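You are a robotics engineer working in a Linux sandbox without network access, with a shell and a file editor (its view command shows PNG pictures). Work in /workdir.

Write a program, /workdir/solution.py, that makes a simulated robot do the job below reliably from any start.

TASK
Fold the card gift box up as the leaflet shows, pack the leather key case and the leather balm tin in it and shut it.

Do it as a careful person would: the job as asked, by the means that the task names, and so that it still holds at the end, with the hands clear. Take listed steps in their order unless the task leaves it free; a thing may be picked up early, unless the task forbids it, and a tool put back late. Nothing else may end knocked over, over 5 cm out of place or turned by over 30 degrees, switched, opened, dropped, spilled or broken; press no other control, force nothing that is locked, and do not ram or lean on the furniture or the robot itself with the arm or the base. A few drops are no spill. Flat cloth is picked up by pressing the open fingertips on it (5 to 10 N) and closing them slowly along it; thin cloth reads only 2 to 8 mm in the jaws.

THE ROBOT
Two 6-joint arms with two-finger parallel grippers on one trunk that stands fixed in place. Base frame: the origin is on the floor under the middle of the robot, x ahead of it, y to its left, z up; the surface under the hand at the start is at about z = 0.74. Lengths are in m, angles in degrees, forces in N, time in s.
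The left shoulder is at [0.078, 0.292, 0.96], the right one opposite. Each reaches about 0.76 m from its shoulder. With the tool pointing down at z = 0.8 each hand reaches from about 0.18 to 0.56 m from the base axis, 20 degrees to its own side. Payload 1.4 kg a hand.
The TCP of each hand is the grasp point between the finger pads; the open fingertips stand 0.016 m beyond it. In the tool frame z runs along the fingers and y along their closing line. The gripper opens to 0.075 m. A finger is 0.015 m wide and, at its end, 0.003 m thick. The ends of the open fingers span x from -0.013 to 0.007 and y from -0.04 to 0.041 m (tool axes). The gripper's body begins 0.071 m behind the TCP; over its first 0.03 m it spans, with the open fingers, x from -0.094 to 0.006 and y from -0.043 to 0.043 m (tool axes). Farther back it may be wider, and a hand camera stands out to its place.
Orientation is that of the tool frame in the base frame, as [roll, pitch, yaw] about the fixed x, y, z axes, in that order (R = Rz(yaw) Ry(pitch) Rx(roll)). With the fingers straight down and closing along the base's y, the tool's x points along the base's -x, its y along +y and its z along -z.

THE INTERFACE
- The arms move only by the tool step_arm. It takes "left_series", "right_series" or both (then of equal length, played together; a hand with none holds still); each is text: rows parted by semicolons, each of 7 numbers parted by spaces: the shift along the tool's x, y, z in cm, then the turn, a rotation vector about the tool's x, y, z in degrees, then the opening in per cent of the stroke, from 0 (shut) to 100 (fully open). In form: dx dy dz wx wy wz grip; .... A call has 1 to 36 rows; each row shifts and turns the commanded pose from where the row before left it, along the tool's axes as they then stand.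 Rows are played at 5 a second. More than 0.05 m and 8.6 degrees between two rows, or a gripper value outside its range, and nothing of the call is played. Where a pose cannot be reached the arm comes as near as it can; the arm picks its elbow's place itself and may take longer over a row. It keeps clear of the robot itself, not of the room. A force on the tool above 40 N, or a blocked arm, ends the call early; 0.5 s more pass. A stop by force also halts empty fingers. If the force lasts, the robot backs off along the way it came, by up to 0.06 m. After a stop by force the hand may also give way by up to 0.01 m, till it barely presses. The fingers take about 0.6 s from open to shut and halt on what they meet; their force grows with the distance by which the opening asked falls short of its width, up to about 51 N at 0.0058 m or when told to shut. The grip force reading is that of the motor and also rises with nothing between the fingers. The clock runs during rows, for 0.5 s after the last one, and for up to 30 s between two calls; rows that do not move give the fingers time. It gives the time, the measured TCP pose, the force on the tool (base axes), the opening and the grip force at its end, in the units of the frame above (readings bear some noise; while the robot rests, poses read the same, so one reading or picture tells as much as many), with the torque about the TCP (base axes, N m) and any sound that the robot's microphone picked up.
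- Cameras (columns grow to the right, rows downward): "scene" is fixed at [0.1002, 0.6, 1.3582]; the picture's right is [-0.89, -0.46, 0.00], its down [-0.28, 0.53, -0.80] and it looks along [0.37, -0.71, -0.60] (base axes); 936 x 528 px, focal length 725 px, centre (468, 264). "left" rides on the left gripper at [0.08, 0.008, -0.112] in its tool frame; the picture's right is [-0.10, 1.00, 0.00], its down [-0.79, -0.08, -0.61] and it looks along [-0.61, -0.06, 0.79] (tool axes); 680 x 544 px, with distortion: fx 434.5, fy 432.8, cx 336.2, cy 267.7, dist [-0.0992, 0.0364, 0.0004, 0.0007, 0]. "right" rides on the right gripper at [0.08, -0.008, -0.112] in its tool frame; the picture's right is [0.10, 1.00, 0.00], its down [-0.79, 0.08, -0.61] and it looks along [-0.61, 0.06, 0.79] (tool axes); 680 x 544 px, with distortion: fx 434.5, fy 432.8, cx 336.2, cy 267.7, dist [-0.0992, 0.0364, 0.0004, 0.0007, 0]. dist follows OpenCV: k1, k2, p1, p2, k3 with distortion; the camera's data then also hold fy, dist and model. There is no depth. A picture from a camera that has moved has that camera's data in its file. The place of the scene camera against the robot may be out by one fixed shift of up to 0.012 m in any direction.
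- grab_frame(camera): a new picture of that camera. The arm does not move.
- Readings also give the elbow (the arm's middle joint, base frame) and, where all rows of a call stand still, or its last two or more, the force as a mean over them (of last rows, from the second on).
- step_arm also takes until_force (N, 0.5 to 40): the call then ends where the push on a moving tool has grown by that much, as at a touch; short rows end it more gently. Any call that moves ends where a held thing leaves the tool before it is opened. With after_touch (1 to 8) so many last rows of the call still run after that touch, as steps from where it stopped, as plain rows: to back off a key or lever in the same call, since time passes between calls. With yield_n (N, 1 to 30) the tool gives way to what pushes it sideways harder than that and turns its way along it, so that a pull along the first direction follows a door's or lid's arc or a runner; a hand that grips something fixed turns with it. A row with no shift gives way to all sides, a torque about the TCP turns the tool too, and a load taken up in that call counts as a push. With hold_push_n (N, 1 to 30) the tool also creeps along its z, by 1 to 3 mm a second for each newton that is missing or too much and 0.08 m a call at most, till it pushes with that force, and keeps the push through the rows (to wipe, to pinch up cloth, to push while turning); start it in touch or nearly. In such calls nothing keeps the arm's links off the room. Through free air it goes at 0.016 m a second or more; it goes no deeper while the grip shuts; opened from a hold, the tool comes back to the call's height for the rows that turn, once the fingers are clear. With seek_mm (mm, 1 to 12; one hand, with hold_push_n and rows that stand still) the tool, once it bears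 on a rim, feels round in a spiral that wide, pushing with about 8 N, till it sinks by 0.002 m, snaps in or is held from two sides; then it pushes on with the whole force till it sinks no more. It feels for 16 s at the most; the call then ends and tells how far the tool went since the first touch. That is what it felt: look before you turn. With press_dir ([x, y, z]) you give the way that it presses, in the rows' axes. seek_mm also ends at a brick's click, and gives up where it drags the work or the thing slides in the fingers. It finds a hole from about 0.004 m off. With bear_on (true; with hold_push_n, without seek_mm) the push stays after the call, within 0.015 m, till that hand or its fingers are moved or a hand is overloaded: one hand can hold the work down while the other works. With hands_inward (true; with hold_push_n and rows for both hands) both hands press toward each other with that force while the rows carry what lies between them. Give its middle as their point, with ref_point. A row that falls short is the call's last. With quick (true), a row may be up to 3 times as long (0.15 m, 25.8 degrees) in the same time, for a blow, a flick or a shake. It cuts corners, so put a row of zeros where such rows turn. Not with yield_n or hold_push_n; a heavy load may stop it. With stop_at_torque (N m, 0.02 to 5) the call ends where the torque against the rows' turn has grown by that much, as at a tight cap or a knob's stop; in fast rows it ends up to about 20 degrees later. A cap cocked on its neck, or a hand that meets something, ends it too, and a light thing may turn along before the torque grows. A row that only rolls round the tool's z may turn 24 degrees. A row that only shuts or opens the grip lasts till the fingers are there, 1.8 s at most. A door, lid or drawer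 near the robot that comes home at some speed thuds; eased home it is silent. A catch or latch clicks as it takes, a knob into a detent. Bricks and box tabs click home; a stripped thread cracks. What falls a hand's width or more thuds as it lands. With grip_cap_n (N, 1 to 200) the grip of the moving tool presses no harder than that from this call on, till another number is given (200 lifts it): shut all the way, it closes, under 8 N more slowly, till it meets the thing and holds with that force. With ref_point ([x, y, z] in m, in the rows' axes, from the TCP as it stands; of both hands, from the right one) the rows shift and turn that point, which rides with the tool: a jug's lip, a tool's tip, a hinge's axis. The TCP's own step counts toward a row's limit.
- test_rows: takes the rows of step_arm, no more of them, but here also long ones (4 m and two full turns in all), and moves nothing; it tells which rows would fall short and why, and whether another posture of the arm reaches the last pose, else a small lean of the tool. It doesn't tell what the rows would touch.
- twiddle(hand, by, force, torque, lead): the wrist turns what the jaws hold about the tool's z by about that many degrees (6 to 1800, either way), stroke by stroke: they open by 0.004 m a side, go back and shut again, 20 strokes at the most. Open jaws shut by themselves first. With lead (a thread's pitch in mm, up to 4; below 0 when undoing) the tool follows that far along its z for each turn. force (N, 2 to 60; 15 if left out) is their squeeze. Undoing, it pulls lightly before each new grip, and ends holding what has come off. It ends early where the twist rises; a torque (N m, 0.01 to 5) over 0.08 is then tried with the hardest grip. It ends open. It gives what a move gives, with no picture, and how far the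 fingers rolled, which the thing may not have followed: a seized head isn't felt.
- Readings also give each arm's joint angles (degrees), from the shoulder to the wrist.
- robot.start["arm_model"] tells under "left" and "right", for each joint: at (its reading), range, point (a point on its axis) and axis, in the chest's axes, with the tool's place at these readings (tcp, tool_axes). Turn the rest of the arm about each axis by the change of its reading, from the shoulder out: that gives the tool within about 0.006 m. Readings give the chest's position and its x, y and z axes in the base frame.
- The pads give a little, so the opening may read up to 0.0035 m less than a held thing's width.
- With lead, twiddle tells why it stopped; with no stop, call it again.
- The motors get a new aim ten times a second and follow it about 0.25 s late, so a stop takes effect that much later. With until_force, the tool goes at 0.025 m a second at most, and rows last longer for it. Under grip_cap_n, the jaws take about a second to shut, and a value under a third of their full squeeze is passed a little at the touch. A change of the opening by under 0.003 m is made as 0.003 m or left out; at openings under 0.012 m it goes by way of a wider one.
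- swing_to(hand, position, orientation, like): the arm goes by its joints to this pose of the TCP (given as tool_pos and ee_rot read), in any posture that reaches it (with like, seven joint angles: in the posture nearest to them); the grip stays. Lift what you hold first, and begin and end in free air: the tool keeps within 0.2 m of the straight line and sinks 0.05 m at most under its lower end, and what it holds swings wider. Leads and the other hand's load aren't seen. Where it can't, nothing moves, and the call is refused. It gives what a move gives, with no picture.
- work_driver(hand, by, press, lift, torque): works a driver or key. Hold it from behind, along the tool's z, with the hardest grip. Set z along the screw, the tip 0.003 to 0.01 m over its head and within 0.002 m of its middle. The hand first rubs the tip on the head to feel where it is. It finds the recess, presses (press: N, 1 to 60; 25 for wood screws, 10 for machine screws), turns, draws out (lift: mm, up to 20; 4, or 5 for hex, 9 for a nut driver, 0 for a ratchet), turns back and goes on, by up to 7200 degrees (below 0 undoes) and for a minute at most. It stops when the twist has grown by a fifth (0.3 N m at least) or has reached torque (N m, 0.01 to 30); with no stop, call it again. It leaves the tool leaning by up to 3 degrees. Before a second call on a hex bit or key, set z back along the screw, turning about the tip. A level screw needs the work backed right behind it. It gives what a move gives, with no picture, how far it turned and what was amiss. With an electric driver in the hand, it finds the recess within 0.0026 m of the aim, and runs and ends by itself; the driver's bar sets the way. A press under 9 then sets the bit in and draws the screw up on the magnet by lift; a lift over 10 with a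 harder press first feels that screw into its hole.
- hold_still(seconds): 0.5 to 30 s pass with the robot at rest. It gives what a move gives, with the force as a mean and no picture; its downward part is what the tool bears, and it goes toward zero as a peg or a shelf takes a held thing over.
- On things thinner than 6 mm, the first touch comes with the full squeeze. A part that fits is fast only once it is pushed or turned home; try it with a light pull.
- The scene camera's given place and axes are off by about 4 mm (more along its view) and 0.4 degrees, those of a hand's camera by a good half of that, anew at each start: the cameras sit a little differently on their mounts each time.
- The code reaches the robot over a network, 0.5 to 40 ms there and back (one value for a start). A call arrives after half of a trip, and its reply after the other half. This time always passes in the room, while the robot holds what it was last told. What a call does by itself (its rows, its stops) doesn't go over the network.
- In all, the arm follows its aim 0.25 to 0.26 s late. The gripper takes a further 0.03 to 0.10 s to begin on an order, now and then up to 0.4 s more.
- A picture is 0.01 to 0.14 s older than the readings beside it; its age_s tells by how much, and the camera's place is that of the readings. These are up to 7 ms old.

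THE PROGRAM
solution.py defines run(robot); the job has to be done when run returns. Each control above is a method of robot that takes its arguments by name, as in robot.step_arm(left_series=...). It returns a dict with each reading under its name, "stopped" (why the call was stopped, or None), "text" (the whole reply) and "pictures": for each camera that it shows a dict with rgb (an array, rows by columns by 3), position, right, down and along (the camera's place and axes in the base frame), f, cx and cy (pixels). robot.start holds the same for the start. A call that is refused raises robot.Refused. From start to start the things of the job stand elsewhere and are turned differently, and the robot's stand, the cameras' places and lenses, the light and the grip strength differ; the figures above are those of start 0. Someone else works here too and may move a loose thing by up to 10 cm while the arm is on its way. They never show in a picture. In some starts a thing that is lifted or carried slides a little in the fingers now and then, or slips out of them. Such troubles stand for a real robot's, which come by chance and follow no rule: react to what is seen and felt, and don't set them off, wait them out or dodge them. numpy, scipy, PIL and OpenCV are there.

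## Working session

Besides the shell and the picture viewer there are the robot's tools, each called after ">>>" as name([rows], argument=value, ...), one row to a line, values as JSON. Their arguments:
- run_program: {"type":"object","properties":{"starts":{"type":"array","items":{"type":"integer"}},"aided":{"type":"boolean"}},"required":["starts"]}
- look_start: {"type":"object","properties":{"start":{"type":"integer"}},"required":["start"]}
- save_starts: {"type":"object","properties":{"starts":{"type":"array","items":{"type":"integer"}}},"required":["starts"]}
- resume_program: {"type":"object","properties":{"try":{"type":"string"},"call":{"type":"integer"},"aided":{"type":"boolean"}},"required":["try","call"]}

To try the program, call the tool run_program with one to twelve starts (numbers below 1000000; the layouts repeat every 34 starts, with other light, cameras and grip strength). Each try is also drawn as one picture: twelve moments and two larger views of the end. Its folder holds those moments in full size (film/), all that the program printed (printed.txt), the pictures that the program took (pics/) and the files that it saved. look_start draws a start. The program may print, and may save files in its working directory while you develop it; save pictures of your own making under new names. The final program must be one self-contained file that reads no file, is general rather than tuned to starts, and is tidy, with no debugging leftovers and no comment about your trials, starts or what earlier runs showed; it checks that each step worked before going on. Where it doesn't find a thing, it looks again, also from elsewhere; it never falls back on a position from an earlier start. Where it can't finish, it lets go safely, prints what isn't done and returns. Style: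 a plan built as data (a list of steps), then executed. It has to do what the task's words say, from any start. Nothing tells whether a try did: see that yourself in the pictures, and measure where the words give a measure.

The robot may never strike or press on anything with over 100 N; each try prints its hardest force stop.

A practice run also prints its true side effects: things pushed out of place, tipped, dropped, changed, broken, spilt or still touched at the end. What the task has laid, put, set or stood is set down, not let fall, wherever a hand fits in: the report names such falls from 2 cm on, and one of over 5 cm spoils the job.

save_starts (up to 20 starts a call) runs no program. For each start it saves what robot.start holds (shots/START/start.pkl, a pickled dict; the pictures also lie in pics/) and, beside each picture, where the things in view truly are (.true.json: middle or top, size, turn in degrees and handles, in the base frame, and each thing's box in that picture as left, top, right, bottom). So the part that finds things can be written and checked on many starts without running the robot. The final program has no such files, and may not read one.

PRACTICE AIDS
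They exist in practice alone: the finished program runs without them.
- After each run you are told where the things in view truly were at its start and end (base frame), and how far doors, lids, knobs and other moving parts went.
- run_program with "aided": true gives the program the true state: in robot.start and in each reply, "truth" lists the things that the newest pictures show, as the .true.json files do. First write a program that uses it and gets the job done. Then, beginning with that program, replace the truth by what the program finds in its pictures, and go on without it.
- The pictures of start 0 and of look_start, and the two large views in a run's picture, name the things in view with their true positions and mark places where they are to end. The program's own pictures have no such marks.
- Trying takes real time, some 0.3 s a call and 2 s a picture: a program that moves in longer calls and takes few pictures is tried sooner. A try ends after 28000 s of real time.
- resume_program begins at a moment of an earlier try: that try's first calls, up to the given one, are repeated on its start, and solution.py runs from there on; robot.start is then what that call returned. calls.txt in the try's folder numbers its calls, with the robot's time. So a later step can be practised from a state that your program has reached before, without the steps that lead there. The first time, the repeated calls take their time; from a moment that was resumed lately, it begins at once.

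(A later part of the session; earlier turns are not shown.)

```bash
cd /workdir && cat src/c_box.py src/d_see.py
```

```text
# ---------------------------------------------------------------- the box

# The box's frame lies in the middle of the base's card, with y toward the lid.
# A panel hangs on its parent by a hinge; out is the way from the hinge over the flat panel.
Panel = namedtuple('Panel', 'parent hinge out outline')
CARD = 3.0


def both_halves(half):
    return half + [(-x, y) for x, y in half[::-1]]


PANELS = {
    'base': Panel(None, None, None, both_halves([(86.5, -66.5), (86.5, 66.5)])),
    'front': Panel('base', (0, -66.5), (0, -1), both_halves([(88, -117.5), (88, -66.5)])),
    'top': Panel('front', (0, -117.5), (0, -1), both_halves([(84.3, -124.5), (84.3, -121), (88, -121), (88, -117.5)])),
    'inner': Panel('top', (0, -124.5), (0, -1), both_halves(
        [(30.5, -175.8), (32, -178.7), (64.5, -178.7), (66, -175.8), (81.2, -175.8), (84.1, -124.5)])),
    'back': Panel('base', (0, 66.5), (0, 1), both_halves([(87, 66.5), (87, 118)])),
    'lid': Panel('back', (0, 118), (0, 1), both_halves([(83, 118), (83, 240.5)])),
    'flap': Panel('lid', (0, 240.5), (0, 1), both_halves([(77.5, 240.5), (65.5, 283.5)])),
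}
for _mark, _s in (('+', 1), ('-', -1)):
    for _name, _parent, _hinge, _out, _outline in (
            ('side', 'base', (86.5, 0), (1, 0), [(86.5, -65.5), (138, -65.5), (138, 64), (86.5, 64)]),
            ('front ear', 'side' + _mark, (113, -63.5), (0, -1),
             [(90.4, -125.3), (126, -125.3), (136.2, -106), (136.2, -63.5), (90.4, -63.5)]),
            ('back ear', 'side' + _mark, (113, 63.5), (0, 1),
             [(90.5, 63.5), (136.2, 63.5), (136.2, 102), (126, 121), (90.5, 121)]),
            ('wing', 'lid', (82.5, 195), (1, 0),
             [(82.5, 124), (88, 124.8), (94.2, 127.2), (100.3, 132.1), (107.5, 140.1), (116.5, 153.7),
              (125.4, 170), (125.4, 218), (82.5, 233)])):
        PANELS[_name + _mark] = Panel(_parent, (_hinge[0] * _s, _hinge[1]), (_out[0] * _s, _out[1]),
                                      [(x * _s, y) for x, y in _outline][::_s])


class Box:
    """Where the box lies and how far each of its creases is bent."""

    def __init__(self, place, angles=None):
        self.place = place
        self.angles = dict.fromkeys(list(PANELS)[1:], 0.0) | (angles or {})

    def bent(self, angles):
        return Box(self.place, self.angles | angles)

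    def panels(self):
        poses = {'base': self.place}
        for name, angle in self.angles.items():
            parent, hinge, out, _ = PANELS[name]
            poses[name] = poses[parent] @ turn((out[1], -out[0], 0), angle, np.array([*hinge, 0.0]))
        return poses

    def crease(self, name):
        """A frame on the crease, fixed to the parent: x along it, y out over the flat panel, z up from it."""
        parent, hinge, out, _ = PANELS[name]
        return self.panels()[parent] @ shift(*hinge) @ turn(Z, bearing(*out) - 90)


def box_at(x, y, yaw):
    return on_table(x, y, yaw, CARD / 2)


# ---------------------------------------------------------------- seeing

FINGER = np.array([(x, y, z) for x0, x1, thick, z in ((-5, 5, 2.3, 0), (-9, 6, 2.6, -3), (-30, 6, 6.3, -27),
                                                      (-75, 6, 22, -70), (-94, 6, 22, -86))
                   for x in (x0, x1) for y in (0, thick)], float)
FINGER_EDGES = [((5.7, 2.3, -2.7), (6.2, 6.35, -27.2), 14), ((4.7, 0.6, -0.2), (4.7, 2.0, -0.2), 8),
                ((2.7, 0, -0.2), (-4.3, 0, -0.2), 6), ((-9.2, 0, -3.2), (-24.1, 0, -22.2), 14)]
SLOTS = [[(x0, -64), (x0, -59.4), (x1, -59.4), (x1, -64)] for x0, x1 in ((29.5, 66), (-66, -29.5))]


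def hand_parts(side, gap):
    """Convex parts that make up a hand: the fingers, the body, the wrist, the camera's arm and the camera."""
    finger, y = FINGER + (0, gap / 2, 0), 8 * SIGN[side]
    return [finger, finger * (1, -1, 1), block((-94, 6), (-43, 43), (-116, -86)),
            block((-75, -13), (-31, 31), (-215, -116)), block((0, 85), (y - 9, y + 9), (-143, -127)),
            block((68, 100), (y - 15, y + 15), (-149, -115))]


def arm_parts(side, hand, gap):
    """Convex parts that make up an arm, in the base frame."""
    links = link_poses(side, solve_joints(side, hand)[0])
    return [carry(hand, part) for part in hand_parts(side, gap)] + [
        carry(links[1], block((-45, 45), (-45, 45), (-40, 300))), carry(links[2], block((-95, -5), (-40, 40), (0, 270))),
        carry(links[3], block((-45, 45), (-40, 40), (-30, 110)))]


def filled(part):
    """A convex part's corners and points between them."""
    first, second = np.triu_indices(len(part), 1)
    return np.vstack([part] + [part[first] + share * (part[second] - part[first]) for share in (.25, .5, .75)])


class View:
    """A picture, the pose of its camera, and a mask of what the robot hides in it."""

    def __init__(self, picture, camera=None):
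        self.rgb = picture['rgb']
        self.focal = np.array([picture['f'], picture.get('fy', picture['f'])])
        self.centre = np.array([picture['cx'], picture['cy']]) - 0.5
        self.distortion = np.array(picture.get('dist', np.zeros(5)), float)
        if camera is None:
            u, _, v = np.linalg.svd(np.array([picture[axis] for axis in ('right', 'down', 'along')], float).T)
            camera = pose(np.array(picture['position']) * 1000, u @ v)
        self.camera = camera
        self.hidden = np.zeros(self.rgb.shape[:2], np.uint8)
        self.light = cv2.GaussianBlur(self.rgb[..., 1].astype(np.float32), (0, 0), 0.8)

    def project(self, points, camera=None):
        seen = carry(inv(self.camera if camera is None else camera), points)
        flat = seen[..., :2] / np.maximum(seen[..., 2:], 1.0)
        r2 = np.minimum((flat**2).sum(-1, keepdims=True), 2.0)
        k1, k2 = self.distortion[:2]
        return flat * (1 + k1 * r2 + k2 * r2**2) * self.focal + self.centre

    def rays(self, pixels):
        bent = flat = (np.asarray(pixels, float) - self.centre) / self.focal
        k1, k2 = self.distortion[:2]
        for _ in range(6):
            r2 = np.minimum((flat**2).sum(-1, keepdims=True), 2.0)
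            flat = bent / (1 + k1 * r2 + k2 * r2**2)
        return unit(np.concatenate([flat, np.ones_like(flat[..., :1])], -1) @ self.camera[:3, :3].T)

    def hide(self, parts, margin):
        mask = np.zeros_like(self.hidden)
        for part in parts:
            points = filled(part)
            ahead = points[carry(inv(self.camera), points)[:, 2] > 15]
            if len(ahead) > 2:
                cv2.fillConvexPoly(mask, cv2.convexHull(self.project(ahead).clip(-5000, 5000).astype(np.int32)), 1)
        self.hidden |= cv2.dilate(mask, np.ones((2 * margin + 1,) * 2, np.uint8))


def sample(image, pixels, outside=None):
    pixels = pixels.astype(np.float32)
    if outside is None:
        return cv2.remap(image, pixels[..., 0], pixels[..., 1], cv2.INTER_LINEAR, borderMode=cv2.BORDER_REPLICATE)
    return cv2.remap(image, pixels[..., 0], pixels[..., 1], cv2.INTER_NEAREST, borderValue=outside)


def nearest_edges(image, hidden, pixels, normals, reach, falling, least):
    """Looks along each normal for an edge; where falling is set, only for one from bright to dark."""
    steps = np.arange(-reach - 2, reach + 3)
    line = pixels[:, None] + steps[None, :, None] * normals[:, None]
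    values, masked = sample(image, line), sample(hidden, line, 1)[:, 1:-1] > 0
    slope = values[:, :-2] - values[:, 2:]
    slope = np.where(falling[:, None], slope, np.abs(slope))
    peak = (slope[:, 1:-1] >= slope[:, :-2]) & (slope[:, 1:-1] > slope[:, 2:]) & ~masked[:, 1:-1]
    score = np.where(peak, np.minimum(slope[:, 1:-1], 2.5 * least[:, None]) * (1 - 0.5 * np.abs(steps[2:-2]) / reach), 0)
    row, best = np.arange(len(pixels)), score.argmax(1) + 1
    a, b, c = slope[row, best - 1], slope[row, best], slope[row, best + 1]
    offset = steps[1:-1][best] + 0.5 * (a - c) / np.minimum(a - 2 * b + c, -1e-6)
    return offset, (score.max(1) > 0) & (b > least) & ~masked[:, reach + 1]


def outline_points(outline, spacing=4.0):
    """Points along a polygon that runs counterclockwise, and their outward normals."""
    corners, points, normals = np.array(outline, float), [], []
    for a, b in zip(corners, np.roll(corners, -1, 0)):
        length, along = norm(b - a), unit(b - a)
        if length >= 4:
            for run in np.linspace(1.5, length - 1.5, max(2, int(length / spacing))):
                points.append([*(a + along * run), 0])
                normals.append([along[1], -along[0], 0])
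    return np.array(points), np.array(normals)


def rim_points():
    rims = [(name, panel.outline) for name, panel in PANELS.items()] + [('base', slot) for slot in SLOTS]
    found = [outline_points(outline) for _, outline in rims]
    owner = np.concatenate([[list(PANELS).index(name)] * len(points) for (name, _), (points, _) in zip(rims, found)])
    in_slot = np.arange(len(owner)) >= sum(len(points) for points, _ in found[:len(PANELS)])
    return np.vstack([points for points, _ in found]), np.vstack([normals for _, normals in found]), owner, in_slot


RIM, RIM_NORMAL, RIM_OWNER, IN_SLOT = rim_points()
HULLS = [outline_points(cv2.convexHull(np.float32(panel.outline))[:, 0], 1000) for panel in PANELS.values()]


def ranges_to_card(box, origin, rays):
    """How far each ray goes to each panel."""
    ranges = []
    for T, (points, normals) in zip(box.panels().values(), HULLS):
        start, ways = carry(inv(T), origin), rays @ T[:3, :3]
        nearest = np.full(len(rays), np.inf)
        for face in (-CARD / 2, CARD / 2):
            far = (face - start[2]) / np.where(np.abs(ways[:, 2]) < 1e-6, 1e-6, ways[:, 2])
            inside = ((start + far[:, None] * ways) @ normals.T < (points * normals).sum(1)).all(1) & (far > 0)
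            nearest = np.where(inside, np.minimum(nearest, far), nearest)
        ranges.append(nearest)
    return np.array(ranges)


Edges = namedtuple('Edges', 'owner local pixels normals bare')


def place_points(box, owner, local):
    T = np.array(list(box.panels().values()))[owner]
    return np.einsum('nij,nj->ni', T[:, :3, :3], local) + T[:, :3, 3]


def visible_edges(view, box, camera, clear=2.0):
    """The box's outlines as a camera would see them; bare marks those with no card behind them."""
    eye = camera[:3, 3]
    eyes = np.array([carry(inv(T), eye) for T in box.panels().values()])[RIM_OWNER] - RIM
    rim_shows = ((eyes * RIM_NORMAL).sum(1) > 0) & ~IN_SLOT
    level = np.sign(eyes[:, 2:]) * np.where(rim_shows, -1, 1)[:, None] * Z
    local = RIM + level * CARD / 2
    along = np.cross(Z, RIM_NORMAL)
    across = unit(np.cross(eyes, along))
    across *= np.sign((across * (RIM_NORMAL + level * ~IN_SLOT[:, None])).sum(1, keepdims=True))
    points = place_points(box, RIM_OWNER, local)
    distance = norm(points - eye, axis=1)
    beside = place_points(box, RIM_OWNER, local + across * (clear * distance / view.focal[0])[:, None])
    ranges = ranges_to_card(box, eye, unit(beside - eye))
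    ranges[RIM_OWNER, np.arange(len(RIM))] = np.inf
    behind = ranges.min(0) - distance
    pixels = view.project(points, camera)
    tangents = view.project(place_points(box, RIM_OWNER, local + along), camera) - pixels
    normals = unit(tangents[:, ::-1] * (1, -1))
    normals *= np.sign((normals * (view.project(beside, camera) - pixels)).sum(1, keepdims=True))
    shown = (behind > 14) & (sample(view.hidden, pixels[None], 1)[0] == 0) & (carry(inv(camera), points)[:, 2] > 40)
    return Edges(RIM_OWNER[shown], local[shown], pixels[shown], normals[shown], np.isinf(behind[shown]))


Fit = namedtuple('Fit', 'box camera share scatter')


def fit_box(view, box, place_spread, camera_spread, angle_spreads, reaches):
    """Moves the box, its creases and the camera, each within its spread, till the box's edges meet the picture's.

    share tells how many of the edges that should show were met; scatter is the covariance of
    the box's place (3), the camera's (6) and the creases.
    """
    names = list(angle_spreads)
    spread = np.array([place_spread[0]] * 2 + [place_spread[1]] + [camera_spread[0]] * 3 + [camera_spread[1]] * 3
                      + list(angle_spreads.values()), float)

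    def state(x):
        place = box.place @ shift(x[0], x[1]) @ turn(Z, x[2])
        return (Box(place, box.angles | {name: box.angles[name] + by for name, by in zip(names, x[9:])}),
                view.camera @ twist(x[3:9]))

    x, image = np.zeros(len(spread)), view.light / max(np.percentile(view.light, 85), 20)
    for reach in reaches:
        now, camera = state(x)
        edges = visible_edges(view, now, camera, 2.0 if reach < 6 else 8.0)
        if len(edges.owner) < 30:
            return Fit(box, view.camera, 0.0, np.diag(spread**2))
        offset, found = nearest_edges(image, view.hidden, edges.pixels, edges.normals, reach, edges.bare,
                                      np.where(edges.bare, 0.1, 0.04))
        slopes = []
        for step in np.eye(len(x)) * 0.01:
            moved, eye = state(x + step)
            pixels = view.project(place_points(moved, edges.owner, edges.local), eye)
            slopes.append(((pixels - edges.pixels) * edges.normals).sum(1) / 0.01)
        slopes, change = np.array(slopes).T, np.zeros(len(x))
        trust = found * np.where(edges.bare, 1.0, 0.25) / (0.4 * reach)**2
        for tight in (0.6, 0.6, 0.3, 0.2, 0.2, 0.2):
            weight = trust / (1 + ((offset - slopes @ change) / (reach * tight))**2)
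            normal = slopes.T @ (slopes * weight[:, None]) + np.diag(spread**-2)
            change = np.linalg.solve(normal, slopes.T @ (weight * offset) - x / spread**2)
        x = x + change
    met = found & (np.abs(offset - slopes @ change) < 1.5)
    return Fit(*state(x), met[edges.bare].sum() / max(edges.bare.sum(), 60), inv(normal))


def lens_offset(view, side, gap):
    """How far the camera sits off its given place, from where the fingers show. None if they don't show."""
    points, along = [], []
    for mirror in ((1, 1, 1), (1, -1, 1)):
        for a, b, count in FINGER_EDGES:
            points += list((np.linspace(a, b, count) + (0, gap / 2, 0)) * mirror)
            along += [unit(np.subtract(b, a)) * mirror] * count
    points, along = np.array(points), np.array(along)
    middles = np.outer(np.sign(points[:, 1]), (0, gap / 2 + 1, 0)) - 15 * Z
    image = -0.7 * np.log(cv2.GaussianBlur(view.rgb[..., 0].astype(np.float32), (0, 0), 0.8) + 25)
    moved, everywhere = np.zeros(3), np.ones(len(points), bool)
    for reach in (28, 16, 8, 4, 3):
        camera = pose(moved) @ lens_mount(side)
        pixels = view.project(points, camera)
        normals = unit((view.project(points + 0.1 * along, camera) - pixels)[:, ::-1] * (1, -1))
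        normals *= np.sign((normals * (pixels - view.project(middles, camera))).sum(1, keepdims=True))
        offset, found = nearest_edges(image, np.zeros_like(view.hidden), pixels, normals, reach, everywhere,
                                      0.12 * everywhere)
        if found.sum() < 20:
            return None
        slopes = np.array([((view.project(points - 0.01 * step, camera) - pixels) * normals).sum(1) / 0.01
                           for step in np.eye(3)]).T
        change = np.zeros(3)
        for tight in (0.6, 0.6, 0.2, 0.2, 0.2, 0.2):
            weight = found / (1 + ((offset - slopes @ change) / (reach * tight))**2)
            change = np.linalg.solve(slopes.T @ (slopes * weight[:, None]) + np.eye(3) * (reach / 50)**2,
                                     slopes.T @ (weight * offset))
        moved = moved + change
    return moved
```

```bash
cd /workdir && cat src/f_job.py src/h_front.py src/z_dev.py
```

```text
# ---------------------------------------------------------------- the workplace

PLATE = (np.array([-100, -470, 780]), np.array([130, 470, 880]))      # under the robot's shoulders
LEAFLET_LEAN = 30.0
FAR_SEARCH, NEAR_SEARCH = (50, 40, 30, 20, 12, 8, 5, 3, 3), (20, 12, 8, 5, 3, 3)


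def fit_flaws(arms, sights, place):
    """Finds the arms' flaws and the blank's place from the hand cameras' fits to the flat blank."""
    def placed(x):
        return place @ shift(x[-3], x[-2]) @ turn(Z, x[-1])

    def misses(x):
        parts = []
        for arm, q, bend, camera, whiten in sights:
            flaws = x[15 * arms.index(arm):][:15]
            parts.append(whiten @ untwist(inv(placed(x) @ camera) @ arm.pose_at(q, bend, flaws) @ arm.mount(flaws)))
        return np.r_[np.ravel(parts), x / np.r_[np.tile(FLAW_SPREAD, len(arms)), PLACE_SPREAD]]

    x = np.zeros(15 * len(arms) + 3)
    miss = misses(x)
    slopes = np.array([(misses(step) - miss) / 1e-3 for step in np.eye(len(x)) * 1e-3]).T
    for round_ in range(6):
        weight = np.ones(len(miss)) if round_ < 2 else 1 / np.sqrt(1 + (miss / 2.5)**2)
        x = x - np.linalg.lstsq(slopes * weight[:, None], miss * weight, rcond=None)[0]
        miss = misses(x)
    for i, arm in enumerate(arms):
        arm.flaws = x[15 * i:][:15]
    return placed(x), np.sqrt(np.mean(miss[:-len(x)]**2))


PLACE_SPREAD = np.array([15, 15, 3.0])


def between_arms(left, right):
    """How much room is left between the arms, with the hands at these poses."""
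    clouds = []
    for side, T in (('left', left), ('right', right)):
        parts = arm_parts(side, T, 20)
        clouds.append([np.vstack(parts[:2]), np.vstack([filled(part) for part in parts[2:6]]),
                       np.vstack([filled(part) for part in parts[6:]])])
    needed = ((15, 20, 40), (20, 25, 45), (40, 45, 45))
    return min(cKDTree(ours).query(theirs)[0].min() - needed[i][k]
               for i, ours in enumerate(clouds[0]) for k, theirs in enumerate(clouds[1]))


class Bench:
    """The robot at its table, with what it knows of the things on it."""

    def __init__(self, robot):
        self.rig = Rig(robot)
        self.left, self.right = self.rig.left, self.rig.right
        self.box = None
        self.leaflet_x, self.table_x = None, None

    def other(self, arm):
        return self.right if arm is self.left else self.left

    def room(self, arm, T, gap=STROKE):
        """How much room, in mm or degrees, a pose leaves to the arm's limits, the robot, the table and the leaflet."""
        q, margin = arm.joints_for(T)
        if margin < 0:
            return margin
        parts = arm_parts(arm.side, T, gap)
        points = np.vstack([filled(part) for part in parts[2:6]] + parts[:2] + parts[7:])
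        read = carry(link_poses(arm.side, q)[-1] @ inv(T), points)
        plate = norm(np.maximum(np.maximum(PLATE[0] - read, read - PLATE[1]), 0), axis=1).min() - 34
        off = read - shoulder(arm.side)
        plate = min(plate, np.hypot(norm(off[:, :2], axis=1), np.maximum(off[:, 2] - 40, 0) * 1.5).min() - 85)
        leaflet = ((self.leaflet_x - points[:, 0]) * cos(LEAFLET_LEAN)
                   + (points[:, 2] - TABLE) * sin(LEAFLET_LEAN)).min() - 10
        return min(2 * margin, plate, leaflet, np.vstack(parts[2:])[:, 2].min() - TABLE - 6)

    def choose(self, arm, options, poses_for, beside=(), enough=12.0):
        """The first option whose poses leave enough room, else the one that leaves the most.

        beside lists poses that the other hand takes meanwhile.
        """
        best, most = None, -np.inf
        for option in options:
            least = np.inf
            for T in poses_for(option):
                least = min(least, self.room(arm, T))
                for U in beside:
                    if least > most:
                        least = min(least, between_arms(*((T, U) if arm is self.left else (U, T))))
                if least <= most:
                    break
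            if least > most:
                best, most = option, least
            if most >= enough:
                break
        if most < 0:
            raise Failure('the %s hand cannot reach there' % arm.side)
        return best

    def park(self, *arms):
        self.rig.play(*[self.travel(arm, hand_pose((230, 450 * SIGN[arm.side], 950), 180 + 40 * SIGN[arm.side]))
                        for arm in arms])

    def over(self, arm, T, height):
        """The pose lifted to a height above the table, and drawn in or out as far as the reach asks."""
        rise = max(TABLE + height - T[2, 3], 0)
        inward = unit((shoulder(arm.side) - T[:3, 3]) * (1, 1, 0))
        poses = [pose(rise * (Z + share * inward)) @ T for share in (0, 0.15, -0.15, 0.3, -0.3, 0.5)]
        return max(poses, key=lambda U: min(self.room(arm, U), 10))

    def travel(self, arm, T, gap=None, height=100.0):
        """A way that rises, swings over what stands on the table and comes down on T."""
        way = Way(arm)
        way.to(self.over(arm, way.last.pose, height), push=(0, 0, 0))
        return way.swing(self.over(arm, T, height), gap).to(T)

    def view(self, arm):
        view = View(self.rig.picture(arm.side), arm.pose @ arm.mount())
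        own = hand_parts(arm.side, arm.gap)[:3] + [block((9,), (-62, 62), (-105, -80))]
        view.hide([carry(arm.pose, part) for part in own], 12)
        other = self.other(arm)
        view.hide(arm_parts(other.side, other.pose, other.gap), 15)
        return view

    def survey_poses(self, arm, count=8):
        """Poses as unlike as can be from which the hand's camera sees the blank."""
        rng, middle, found = np.random.default_rng(1), carry(self.box.place, (0, 30, 0)), []
        home = bearing(*(shoulder(arm.side) - middle)[:2])
        for _ in range(1500):
            T = hand_pose((0, 0, 0), home + rng.uniform(-110, 110), rng.uniform(-30, 35), rng.uniform(-35, 35))
            sight = carry(T, (0, 0, 0)) + T[:3, :3] @ (-0.4, 0, 0.92)
            if sight[2] > -0.55:
                continue
            T = shift(z=TABLE + rng.uniform(85, 140)) @ T
            eye = (T @ lens_mount(arm.side))[:3, 3]
            spot = eye + sight * (TABLE - eye[2]) / sight[2]
            T = shift(*(middle - spot)[:2] + rng.uniform(-60, 60, 2)) @ T
            if self.room(arm, T) > 25:
                found.append(T)
            if len(found) == 50:
                break
        if len(found) < count:
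            raise Failure('the %s hand cannot look at the blank' % arm.side)
        joints = np.array([arm.joints_for(T)[0] for T in found])
        scaled, picks = joints / joints.std(0), [int(joints[:, 5].argmin())]
        while len(picks) < count:
            picks.append(int(norm(scaled[:, None] - scaled[picks], axis=2).min(1).argmax()))
        return [found[i] for i in sorted(picks, key=lambda i: joints[i, 5])]

    def calibrate(self):
        """Looks at the flat blank from many sides, to learn where the hands truly are."""
        sights, model_doubt = [], np.diag([0.5] * 3 + [0.1] * 3)**2
        for arm in (self.left, self.right):
            pictures = []
            for T in self.survey_poses(arm):
                self.rig.play(Way(arm).swing(T, STROKE).wait(2))
                view = self.view(arm)
                pictures.append(view.rgb)
                fit = fit_box(view, self.box, (0.01, 0.01), (15, 5), {}, FAR_SEARCH)
                if fit.share > 0.7:
                    whiten = inv(np.linalg.cholesky(fit.scatter[3:9, 3:9] + model_doubt))
                    sights.append((arm, arm.q, arm.bend, inv(self.box.place) @ fit.camera, whiten))
            view.rgb = np.percentile(pictures, 85, axis=0)
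            lens = lens_offset(view, arm.side, arm.gap)
            arm.lens = np.zeros(3) if lens is None else lens
            self.park(arm)
        place, self.calibration_miss = fit_flaws([self.left, self.right], sights, self.box.place)
        self.box = Box(place)
        for arm in (self.left, self.right):
            arm.aim = arm.aim._replace(pose=arm.pose_at(arm.goal))

    def look(self, arm, creases=None, spread=(8, 3)):
        """Finds the box, and the named creases within their spreads, in a hand's picture."""
        fit = fit_box(self.view(arm), self.box, spread, (0.7, 0.2), creases or {}, FAR_SEARCH[2:])
        self.box = fit.box
        return fit


def rolling(box, how, front, over, off=0.0):
    """Pose, gap and push of the hand whose upper finger raises the front wall and rolls its upper part over.

    The lower finger then backs the front wall from outside.
    """
    frame = box.crease('front')
    panel = box.bent({'front': front, 'top': over / 2, 'inner': over / 2}).panels()['inner']
    off = off + 18 * sin(max(50 - front - over, 0))
    _, out, up = carry(inv(frame) @ panel, (0, -np.interp(over, (20, 90), (160, 156)), -CARD / 2 - off))
    lean = np.interp(front + over, (20, 90, 150, 180, 210, 240), (50, 40, 38, 26, 14, 5))
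    out, up = out + np.interp(over, (60, 120), (3, 0)), max(up - CARD / 2, -1)
    gap = np.interp(up, (20, 70), (0, 45))
    if over > 60:
        gap = np.clip((np.interp(over, (60, 90), (8, 2)) - out) / cos(lean), 0, 45)
    T = at_crease(frame, how, -lean, out + gap / 2 * cos(lean), up - gap / 2 * sin(lean))
    push = panel[:3, 2] * np.interp(over, (15, 40), (2, 6))
    return T, gap, push * (1, 1, 0) * np.interp(over, (70, 100), (1, 0)) + Z * min(push[2], np.interp(over, (90, 120), (9, -4)))


# ================================================================ development only
import pickle, sys, os, time, traceback
np.set_printoptions(precision=1, suppress=True, linewidth=200)
LOG=open('log.txt','w')
def log(*a): print(*a,file=LOG,flush=True)
TRUE={'front':'front wall','top':'wall top','inner':'inner wall','back':'back wall','lid':'lid','flap':'lid flap'}
for _k,_w in(('+','right'),('-','left')): TRUE.update({'side'+_k:_w+' side','front ear'+_k:_w+' front ear','back ear'+_k:_w+' back ear','wing'+_k:_w+' lid wing'})
SHORT={n:(''.join(w[0] for w in n.split())+n[-1] if ' ' in n else n[0]+n[-1] if n[-1] in '+-' else n[:2]) for n in TRUE}
class Spy:
    def __init__(s,robot):
        s.robot=robot;s.calls=0;s.truth={};s.start=robot.start;s.Refused=robot.Refused;s.take(robot.start);s.stamp=time.time();s.t=0
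    def take(s,r):
        if 'truth' in r:
            s.fresh={t['name'].replace('card gift box ',''):t for t in r['truth']};s.truth.update(s.fresh)
        s.t=r.get('t',getattr(s,'t',0))
    def __getattr__(s,n):
        def f(**k):
            r=getattr(s.robot,n)(**k);s.calls+=1;s.take(r)
            if n=='step_arm':
                if r['stopped']: log('   STOP',s.calls,r['stopped'])
                for line in r['text'].split('\n'):
                    if any(w in line.lower() for w in('click','thud','sound','short','crack','left the')): log('   TEXT',s.calls,line[:200])
            return r
        return f
def true_box(spy):
    T=spy.truth;b=T['card gift box'];P=[np.array(b['centre'][:2])*1000];Q=[(0,0)];ang=[b['yaw']]
    for n in('side+','side-','front','back'):
        t=spy.fresh.get(TRUE[n])
        if t: P.append(np.array(t['pivot'][:2])*1000);Q.append(PANELS[n].hinge)
    P,Q=np.array(P),np.array(Q,float);p,q=P-P.mean(0),Q-Q.mean(0)
    yaw=bearing((p*q).sum()+3000*cos(b['yaw']),(q[:,0]*p[:,1]-q[:,1]*p[:,0]).sum()+3000*sin(b['yaw']))
    c=P.mean(0)-turn(Z,yaw)[:2,:2]@Q.mean(0)
    return Box(box_at(*c,yaw),{n:T[t]['now'] for n,t in TRUE.items() if t in T})
def show(box,names=None): return '%.1f %.1f %.1f '%(*box.place[:2,3],yaw_of(box.place)%360)+' '.join('%s=%.0f'%(SHORT[n],a) for n,a in box.angles.items() if abs(a)>0.7 and(names is None or n in names))
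def note(tag,*arms):
    spy=JOB.rig.robot;t=true_box(spy) if spy.truth else JOB.box;B=inv(t.place);b=spy.truth.get('card gift box',{})
    log(' ',spy.calls,tag,*['%s tip%s aim%s F%s g%.1f'%(a.side[0],carry(B,a.pose[:3,3]),carry(B,a.aim.pose[:3,3]),B[:3,:3]@a.force,a.gap) for a in arms],'|',show(t),'tilt%s'%b['tilt'] if b.get('tilt') else '')
class Dev(Job):
    use_truth=True
    def view(self,arm):
        v=Job.view(self,arm);spy=self.rig.robot
        if spy.truth:
            os.makedirs('views',exist_ok=True);t=true_box(spy)
            pickle.dump(dict(view={k:x for k,x in v.__dict__.items() if k!='light'},true=(t.place,t.angles),prior=(self.box.place,dict(self.box.angles)) if self.box else None,fresh=list(spy.fresh)),open('views/%03d.pkl'%spy.calls,'wb'))
        return v
    def look(self,arm,creases=None,**k):
        fit=Job.look(self,arm,creases,**k);spy=self.rig.robot
        log(' ',spy.calls,'look',arm.side[0],'%.2f'%fit.share,show(self.box,creases or()),*(['| true',show(true_box(spy),creases or())] if spy.truth else []))
        if self.use_truth: self.box=true_box(spy)
        return fit
    def choose(self,arm,options,poses_for,beside=(),quiet=False,**k):
        o=Job.choose(self,arm,options,poses_for,beside,**k)
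        if not quiet: log('   chose',arm.side[0],np.round(o,0),'room %.0f'%min(self.room(arm,T) for T in poses_for(o)),*['apart %.0f'%min(between_arms(*((T,U) if arm is self.left else(U,T))) for T in poses_for(o) for U in beside)][:1] if len(beside) else [])
        return o
    def true_things(self):
        T=self.rig.robot.truth;self.things={n:on_table(*np.array(T['leather '+n]['centre'][:2])*1000,T['leather '+n]['yaw']) for n in THINGS}
def save(tag):
    spy=JOB.rig.robot;JOB.rig.robot=None
    def plain(o):
        if isinstance(o,Arm): return('ARM',o.side)
        if isinstance(o,Box): return('BOX',o.place,o.angles)
        return o
    d=dict(arms={s:dict(a.__dict__,aim=tuple(a.aim)) for s,a in JOB.rig.arms.items()},job={k:plain(v) for k,v in JOB.__dict__.items() if k!='rig'},calls=spy.calls,truth=spy.truth)
    pickle.dump(d,open('state_%d.pkl'%spy.calls,'wb'));JOB.rig.robot=spy;log('SAVED',tag,spy.calls,'t=%.0f'%spy.t)
def begin(robot,run_dir=None,call=None):
    global JOB
    spy=Spy(robot);JOB=Dev(spy)
    if run_dir:
        d=pickle.load(open('/workdir/runs/%s/state_%d.pkl'%(run_dir,call),'rb'))
        for s,a in d['arms'].items(): JOB.rig.arms[s].__dict__.update(a,aim=Aim(*a['aim']))
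        for k,v in d['job'].items():
            if isinstance(v,tuple) and len(v) and isinstance(v[0],str): v=JOB.rig.arms[v[1]] if v[0]=='ARM' else Box(v[1],v[2]) if v[0]=='BOX' else v
            setattr(JOB,k,v)
        spy.calls=d['calls'];spy.truth=d['truth']|spy.truth
        if 'fresh' not in spy.__dict__: spy.fresh={}
    return JOB
def run(robot):
    try: experiment(robot)
    except Exception: log(traceback.format_exc())
```

```bash
cd /workdir && cat src/g_fold.py; cat dev/x1.py dev/x3.py dev/mk.sh dev/last.sh
```

```text
# ---------------------------------------------------------------- the job

KEPT = 0.595            # a crease keeps this share of the angle at which it is held
SQUEEZE = 200           # the grip cap that sets no limit
THINGS = {'key case': (100.0, 48.0, 20.0), 'balm tin': (52.0, 52.0, 21.0)}


def length_of(name):
    """How far a panel stands out from its crease."""
    return 51.3 if name == 'inner' else ((np.array(PANELS[name].outline) - PANELS[name].hinge) @ PANELS[name].out).max()


def at_crease(frame, how, roll, out, up):
    """The hand with its fingers across a crease, rolled about it; up counts from the card's top."""
    heading, dip, along = how
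    return (frame @ shift(along, out, up + CARD / 2 + 5 * sin(abs(dip))) @ turn(X, roll)
            @ hand_pose((0, 0, 0), heading, dip))


def by_faces(frame, how, angle, grip=25.0):
    """The hand that holds a panel by its faces, with the fingertips at grip from the crease."""
    heading, dip, along = how
    return frame @ turn(X, angle - 90) @ hand_pose((along, 0, grip), heading, dip)


def by_top_edge(box, name, how, angle, lift=0.0):
    """The hand that holds an upright ear from above."""
    heading, dip = how
    frame = box.crease(name)
    up = np.sign(frame[2, 0])
    return frame @ turn(X, angle) @ shift(up * (4 + lift), 40) @ turn(Y, 90 * up) @ hand_pose((0, 0, 0), 90 + heading, dip)


def standing(point, how, lift=0.0):
    """The hand with its shut fingers standing on a point."""
    return hand_pose(point + (lift + 5 * sin(abs(how[1]))) * Z, *how)


def steps(start, end, step):
    return np.linspace(start, end, int(abs(end - start) / step) + 2)[1:]


def places_between(start, goal):
    middle = (0, 50, 0)
    spin, run = wrap(yaw_of(goal) - yaw_of(start)), carry(goal, middle) - carry(start, middle)
    return [pose(run * share) @ turn(Z, spin * share, carry(start, middle)) @ start
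            for share in steps(0, 1, 1 / max(norm(run) / 18, abs(spin) / 5, 2))]


class Job(Bench):

    def stances(self, arm, point, dips=(0, 12, 24, 36)):
        home = bearing(*(shoulder(arm.side) - point)[:2])
        return [(home + by, dip) for dip in dips for by in (0, 30, -30, 60, -60, 90, -90)]

    def carry_box(self, arm, goal):
        """Slides the box, which the hand holds, to goal."""
        start, way = self.box.place, Way(arm)
        held = inv(start) @ arm.aim.pose
        for place in places_between(start, goal):
            way.add(place @ held, push=-1.5 * Z)
        self.rig.play(way.wait(2))
        self.box = Box(goal, self.box.angles)
        note('carried', arm)

    def move_box(self, goal):
        """Takes the box by an upright side and slides it to goal."""
        def poses(option):
            name = 'side+' if option[0] > 0 else 'side-'
            return [by_faces(Box(place).crease(name), option[1:], self.box.angles[name], 32) for place in (self.box.place, goal)]

        options = [(s, heading, dip, 0) for dip in (0, 12, -12, 24) for s in (1, -1) for heading in (0, 180)]
        for arm in (self.left, self.right):
            try:
                option = self.choose(arm, options, poses, enough=25)
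                break
            except Failure:
                continue
        self.park(self.other(arm))
        T = poses(option)[0]
        self.rig.play(self.travel(arm, T @ shift(z=-40), 50).to(T, step=14).to(gap=0, rows=4))
        self.carry_box(arm, goal)
        self.rig.play(Way(arm).to(gap=40, push=0 * Z, rows=3).to(arm.aim.pose @ shift(z=-60)))

    def hold(self, arm, spots, beside, force=16.0, dips=(0, 12, 24, 36)):
        """Pins the card to the table with a fingertip, clear of the poses that the other hand will take."""
        options = [(*carry(self.box.place, (*spot, CARD / 2)), *how) for spot in spots
                   for how in self.stances(arm, carry(self.box.place, (*spot, 0)), dips)]
        chosen = self.choose(arm, options, lambda option: [standing(np.array(option[:3]), option[3:])], beside)
        point, how = np.array(chosen[:3]), chosen[3:]
        self.rig.play(self.travel(arm, standing(point, how, 8), 0))
        self.rig.settle(arm, within=2)
        self.rig.play(Way(arm).to(standing(point, how), rows=2).to(push=-force * Z, rows=3))
        note('holding', arm)

    def crease_grip(self, arm, name, peak, goal=None):
        """How a hand can work a crease: its heading and dip, and the place along the crease."""
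        frame, length = self.box.crease(name), length_of(name)
        later = frame if goal is None else Box(goal).crease(name)
        alongs = (0, 25, -25) if name.startswith('side') else (0,)

        def poses(how):
            return [at_crease(frame, how, 0, length - 33, 0), at_crease(frame, how, 44, 20, 20),
                    by_faces(frame, how, 90), by_faces(later, how, 90), by_faces(later, how, peak, 27)]

        return self.choose(arm, [(heading, dip, along) for dip in (10, 0, 20, -10, 30, -20) for along in alongs
                                 for heading in (0, 180)], poses)

    def prise(self, arm, name, how, most_roll=40.0):
        """Pins the parent with one finger and rolls the panel's edge up with the other, till it stays raised."""
        frame, length = self.box.crease(name), length_of(name)
        down, inward, wide = -frame[:3, 2], -frame[:3, 1], min(length + 22, STROKE)

        def rolled(roll, gap, back, lift=0.0):
            T = at_crease(frame, how, roll, -back + (gap / 2 + 1) * cos(roll), (gap / 2 + 1) * sin(roll) + lift)
            pinned = carry(frame, (how[2], -back + 12 * (roll < 0), 0)) - T[:3, 3]
            push = 22 * down + 3 * inward
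            return T, np.r_[push, np.cross(pinned, push)]

        back = 8.0
        self.rig.play(Way(arm).to(rolled(-2.3, wide, back, 25)[0], wide).to(rolled(-2.3, wide, back, 6)[0], step=8))
        self.rig.settle(arm)
        T, push = rolled(-2.3, wide, back)
        self.rig.play(Way(arm).to(T, step=4).to(push=push, rows=3).wait(2))
        for _ in range(5):
            span = length * cos(self.box.angles[name])
            T, push = rolled(-2.3, back + span, back)
            self.rig.play(Way(arm).to(T, 0, push, rows=3).wait(3), grip_cap_n=13)
            note('pinched', arm)
            way, first = Way(arm), np.clip(arm.gap - span, 1, 20)
            for share in steps(0, 1, 7 / most_roll):
                back = first + (1 - first) * share
                T, push = rolled(most_roll * share, span + back, back)
                way.add(T, span + back - 8, push)
            self.rig.play(way.wait(1), grip_cap_n=24)
            note('prised', arm)
            self.rig.rest(2)
            note('held', arm)
            way = Way(arm)
            for roll in steps(most_roll, -2.3, 7):
                T, push = rolled(roll, length + 12, back)
                way.add(T, length + 12, push * 0.7)
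            self.rig.play(way.wait(1), grip_cap_n=SQUEEZE)
            note('unrolled', arm)
            self.look(arm, {name: 15, 'top': 5}, spread=(4, 1.5))
            if self.box.angles[name] + self.box.angles['top'] > 25:
                break
        return self.stand_up(arm, name, how, self.box.angles[name] + self.box.angles['top'])

    def stand_up(self, arm, name, how, angle):
        """With one finger in the crease, shuts the fingers on a raised panel, which stands it upright.

        Returns how far from the crease they then hold it.
        """
        frame, length = Box(self.box.place).crease(name), length_of(name)
        depth, way = length * sin(angle), Way(arm)
        for bent in steps(angle - 5, 90, 6):
            climbed = max(length - depth / sin(min(bent, max(angle, 50))), 0)
            gap = (length - climbed) * cos(bent)
            way.add(at_crease(frame, how, 0, climbed * cos(bent) + gap / 2, climbed * sin(bent)), max(gap - 5, 0),
                    -10 * frame[:3, 2])
        self.rig.play(way.to(gap=0, rows=2).to(push=-3 * frame[:3, 2], rows=2))
        note('gripped', arm)
        if not 1.0 < arm.gap < 6.5:
            return None
        grip = np.clip(carry(inv(frame), arm.pose[:3, 3])[2], 6, length - 8)
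        self.rig.play(Way(arm).to(by_faces(frame, how, 90, grip), rows=2))
        self.box.angles[name] = 90.0
        return grip

    def overbend(self, arm, name, how, grip, peak):
        """Holds a panel so far over that it springs back to where it is wanted."""
        frame, rest = self.box.crease(name), KEPT * peak
        way = Way(arm)
        for bent in steps(90, peak + 4, 6):
            way.add(by_faces(frame, how, bent, grip), push=-6 * frame[:3, 2])
        self.rig.play(way.wait(2))
        note('bent', arm)
        self.rig.rest(5)
        way = Way(arm)
        for bent in steps(peak + 4, rest, 6):
            way.add(by_faces(frame, how, bent, grip), push=-2 * frame[:3, 2])
        self.rig.play(way.wait(1).to(gap=40, push=(0, 0, 0), rows=3).to(by_faces(frame, how, rest, 85)))
        self.box.angles[name] = rest
        note('released', arm)

    def ear_grip(self, arm, name):
        def poses(how):
            return [by_top_edge(self.box, name, how, angle) for angle in (0, 50, 100, 155)]

        how = self.choose(arm, [(heading, dip) for dip in (0, 10, -10, 20, -20, 30) for heading in (0, 180)], poses)
        return how, poses(how)

    def turn_ear(self, arm, name, how, peak=152.0):
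        angle, rest = self.box.angles[name], KEPT * peak
        self.rig.play(self.travel(arm, by_top_edge(self.box, name, how, angle, 45), 36))
        self.rig.settle(arm)
        self.rig.play(Way(arm).to(by_top_edge(self.box, name, how, angle), step=12).to(gap=0, rows=4))
        note('ear', arm)
        way = Way(arm)
        for bent in steps(angle, peak, 8):
            way.add(by_top_edge(self.box, name, how, bent))
        self.rig.play(way.wait(2))
        note('turned', arm)
        self.rig.rest(5)
        way = Way(arm)
        for bent in steps(peak, rest, 8):
            way.add(by_top_edge(self.box, name, how, bent))
        self.rig.play(way.to(gap=30, rows=3).to(by_top_edge(self.box, name, how, rest, 70), step=15))
        self.box.angles[name] = rest
        note('released', arm)

    def thing_grips(self, name):
        yaw = yaw_of(self.things[name])
        askew = (0, 15, -15, 25, -25) if name == 'key case' else (0, 30, -30, 60, -60, 90)
        return [(yaw + flip + by, dip, roll) for dip in (0, 15, -15, 30, -25, 40) for roll in (0, 8, -8)
                for by in askew for flip in (0, 180)]

    def put_aside(self, name, goal):
        """Takes a thing between the fingers and slides it over the table."""
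        arm, start = self.left, self.things[name]

        def at(place, how, lift=0.0):
            heading, dip, roll = how
            return (pose(place[:3, 3]) @ turn(Z, wrap(yaw_of(place) - yaw_of(start)))
                    @ hand_pose((0, 0, 5 + 5 * sin(abs(dip)) + 35 * sin(abs(roll)) + lift), heading, dip, roll))

        how = self.choose(arm, self.thing_grips(name), lambda how: [at(start, how), at(goal, how)])
        self.rig.play(self.travel(arm, at(start, how, 35), STROKE))
        self.rig.settle(arm, within=1.5)
        self.rig.play(Way(arm).to(at(start, how), step=10).to(gap=0, rows=6), grip_cap_n=20)
        note('took', arm)
        self.rig.play(Way(arm).to(at(goal, how), step=20).wait(2))
        self.rig.play(Way(arm).to(gap=STROKE, rows=3).by(50 * Z), grip_cap_n=SQUEEZE)
        self.things[name] = goal


def crease(j,arm,name,peak,goal=None):
    how=j.crease_grip(arm,name,peak+4,goal)
    for _ in range(4):
        j.rig.play(j.travel(arm,at_crease(j.box.crease(name),how,0,15,75),STROKE).wait(1),grip_cap_n=SQUEEZE);j.look(arm,{name:20})
        grip=j.prise(arm,name,how)
        if grip: break
    if goal is not None: j.carry_box(arm,goal)
    j.overbend(arm,name,how,grip,peak);j.look(arm,{name:15})
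def ears(j,arm,kind,spots):
    G={n:j.ear_grip(arm,n) for n in(kind+'+',kind+'-')}
    j.rig.play(j.travel(arm,by_top_edge(j.box,kind+'+',G[kind+'+'][0],40,70),STROKE).wait(1));j.look(arm,{'side+':5,'side-':5},spread=(15,5))
    j.hold(j.other(arm),spots,[T for _,P in G.values() for T in P])
    for n in G:
        j.turn_ear(arm,n,G[n][0]);j.rig.play(Way(arm).wait(2,STROKE));j.look(arm,{n:15,'side+':5,'side-':5})
def experiment(robot):
    j=begin(robot,'019_start9',37);L,R=j.left,j.right;j.table_x=250;j.true_things()
    j.put_aside('balm tin',on_table(360,380,yaw_of(j.things['balm tin'])));j.put_aside('key case',on_table(460,370,yaw_of(j.things['key case'])))
    j.park(L);save('aside')
    crease(j,R,'side+',146,box_at(400,-20,150));crease(j,R,'side-',146)
    save('sides')
    j.move_box(box_at(400,50,175));j.park(R)
    ears(j,L,'front ear',[(0,180),(0,225),(0,140)]);save('front ears')
    j.move_box(box_at(400,-50,190));j.park(L)
    ears(j,R,'back ear',[(0,-150),(0,-165)]);save('back ears')
def pin(j,arm,spot,how,force):
    point=carry(j.box.place,(*spot,CARD/2));how=(yaw_of(j.box.place)+how[0],*how[1:])
    j.rig.play(j.travel(arm,standing(point,how)@shift(z=-75),0).to(standing(point,how,8),step=20))
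    j.rig.settle(arm,within=2)
    j.rig.play(Way(arm).to(standing(point,how),rows=2).to(push=-force*Z,rows=3));note('holding',arm)
def experiment(robot):
    j=begin(robot,'023_start9',139);L,R=j.left,j.right
    j.rig.play(Way(L).to(push=0*Z,rows=2).by(70*Z));j.park(L)
    goal=box_at(405,-30,180);g=lambda place,h:by_faces(Box(place).crease('side-'),h,j.box.angles['side-'],30)
    h=j.choose(R,[(hd,d,0) for d in(0,12,-12,24) for hd in(0,180)],lambda h:[g(j.box.place,h),g(goal,h),pose(50*Z)@g(goal,h)],[rolling(Box(goal),(180,0,50),75,10)[0]])
    T=g(j.box.place,h);j.rig.play(j.travel(R,T@shift(z=-40),50).to(T,step=14).to(gap=0,rows=4));j.carry_box(R,goal)
    how=j.choose(L,[(hd,d,50) for d in(0,10,20,-10) for hd in(180,0)],lambda how:[rolling(j.box,how,f,0)[0] for f in(0,40,75)])
    T=rolling(j.box,how,0,0)[0];out=-j.box.place[:3,1]
    j.rig.play(Way(R).by(50*Z,push=0*Z,step=15),j.travel(L,pose(25*out+8*Z)@T,0));j.rig.settle(L);note('lifted',L,R);j.view(L)
    j.rig.play(Way(L).to(pose(20*out)@T,push=-1*Z,rows=2).to(T,step=8).wait(1));note('under',L,R)
    j.rig.play(Way(R).by(-50*Z,step=12).to(push=-14*Z,rows=3).wait(1));note('down',L,R)
    for a0,a1 in((8,25),(25,50),(50,75)):
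        w=Way(L)
        for a in steps(a0,a1,6): w.add(*rolling(j.box,how,a,10))
        j.rig.play(w.wait(1));note('raise',L,R)
    j.rig.rest(3)
    w=Way(L)
    for a in steps(75,40,8): w.add(rolling(j.box,how,a,0,(75-a)*.5)[0],push=0*Z)
    j.rig.play(w);note('released',L,R)
    j.rig.play(Way(R).to(gap=40,push=0*Z,rows=3).to(R.aim.pose@shift(z=-60)).wait(1,STROKE))
    j.look(R,{'front':15})
    save('front raised')
    pin(j,R,(0,44),(90,42),26)
    how=j.choose(L,[(hd,d,0) for d in(10,0,20,-10) for hd in(180,0)],lambda how:[rolling(j.box,how,*a)[0] for a in((40,0),(90,0),(90,60),(90,120),(90,180))],[R.pose])
    f0=j.box.angles['front'];j.how=how
    j.rig.play(Way(L).to(*rolling(j.box,how,f0,0,18)[:2]).to(rolling(j.box,how,f0,0)[0],step=8));w=Way(L)
    for a in steps(f0,90,7): w.add(*rolling(j.box,how,a,5))
    j.rig.play(w.wait(1));note('pushed',L,R);o=5
    for o1 in(30,60,90,120,150,165,180):
        w=Way(L)
        for a in steps(o,o1,7): w.add(*rolling(j.box,how,90,a))
        j.rig.play(w.wait(1));note('roll%d'%o1,L);o=o1
    j.rig.play(Way(L).to(gap=0,rows=5));note('squeezed',L,R);save('squeezed')
    j.rig.play(Way(L).to(push=0*Z,rows=2).to(gap=40,rows=3).by(80*Z),Way(R).wait(5).to(push=0*Z,rows=3).to(R.aim.pose@shift(z=-80)));note('free',L,R)
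    j.look(L,{'front':5,'top':5,'inner':5});save('front')
#!/bin/bash
cd /workdir; cat src/[a-y]_*.py src/z_dev.py "$@" > solution.py; python3 -m py_compile solution.py
#!/bin/bash
cd /workdir; date; d=$(ls -dt runs/* | head -1); echo $d; cat $d/log.txt | sed "$1"; tail -1 $d/calls.txt
```

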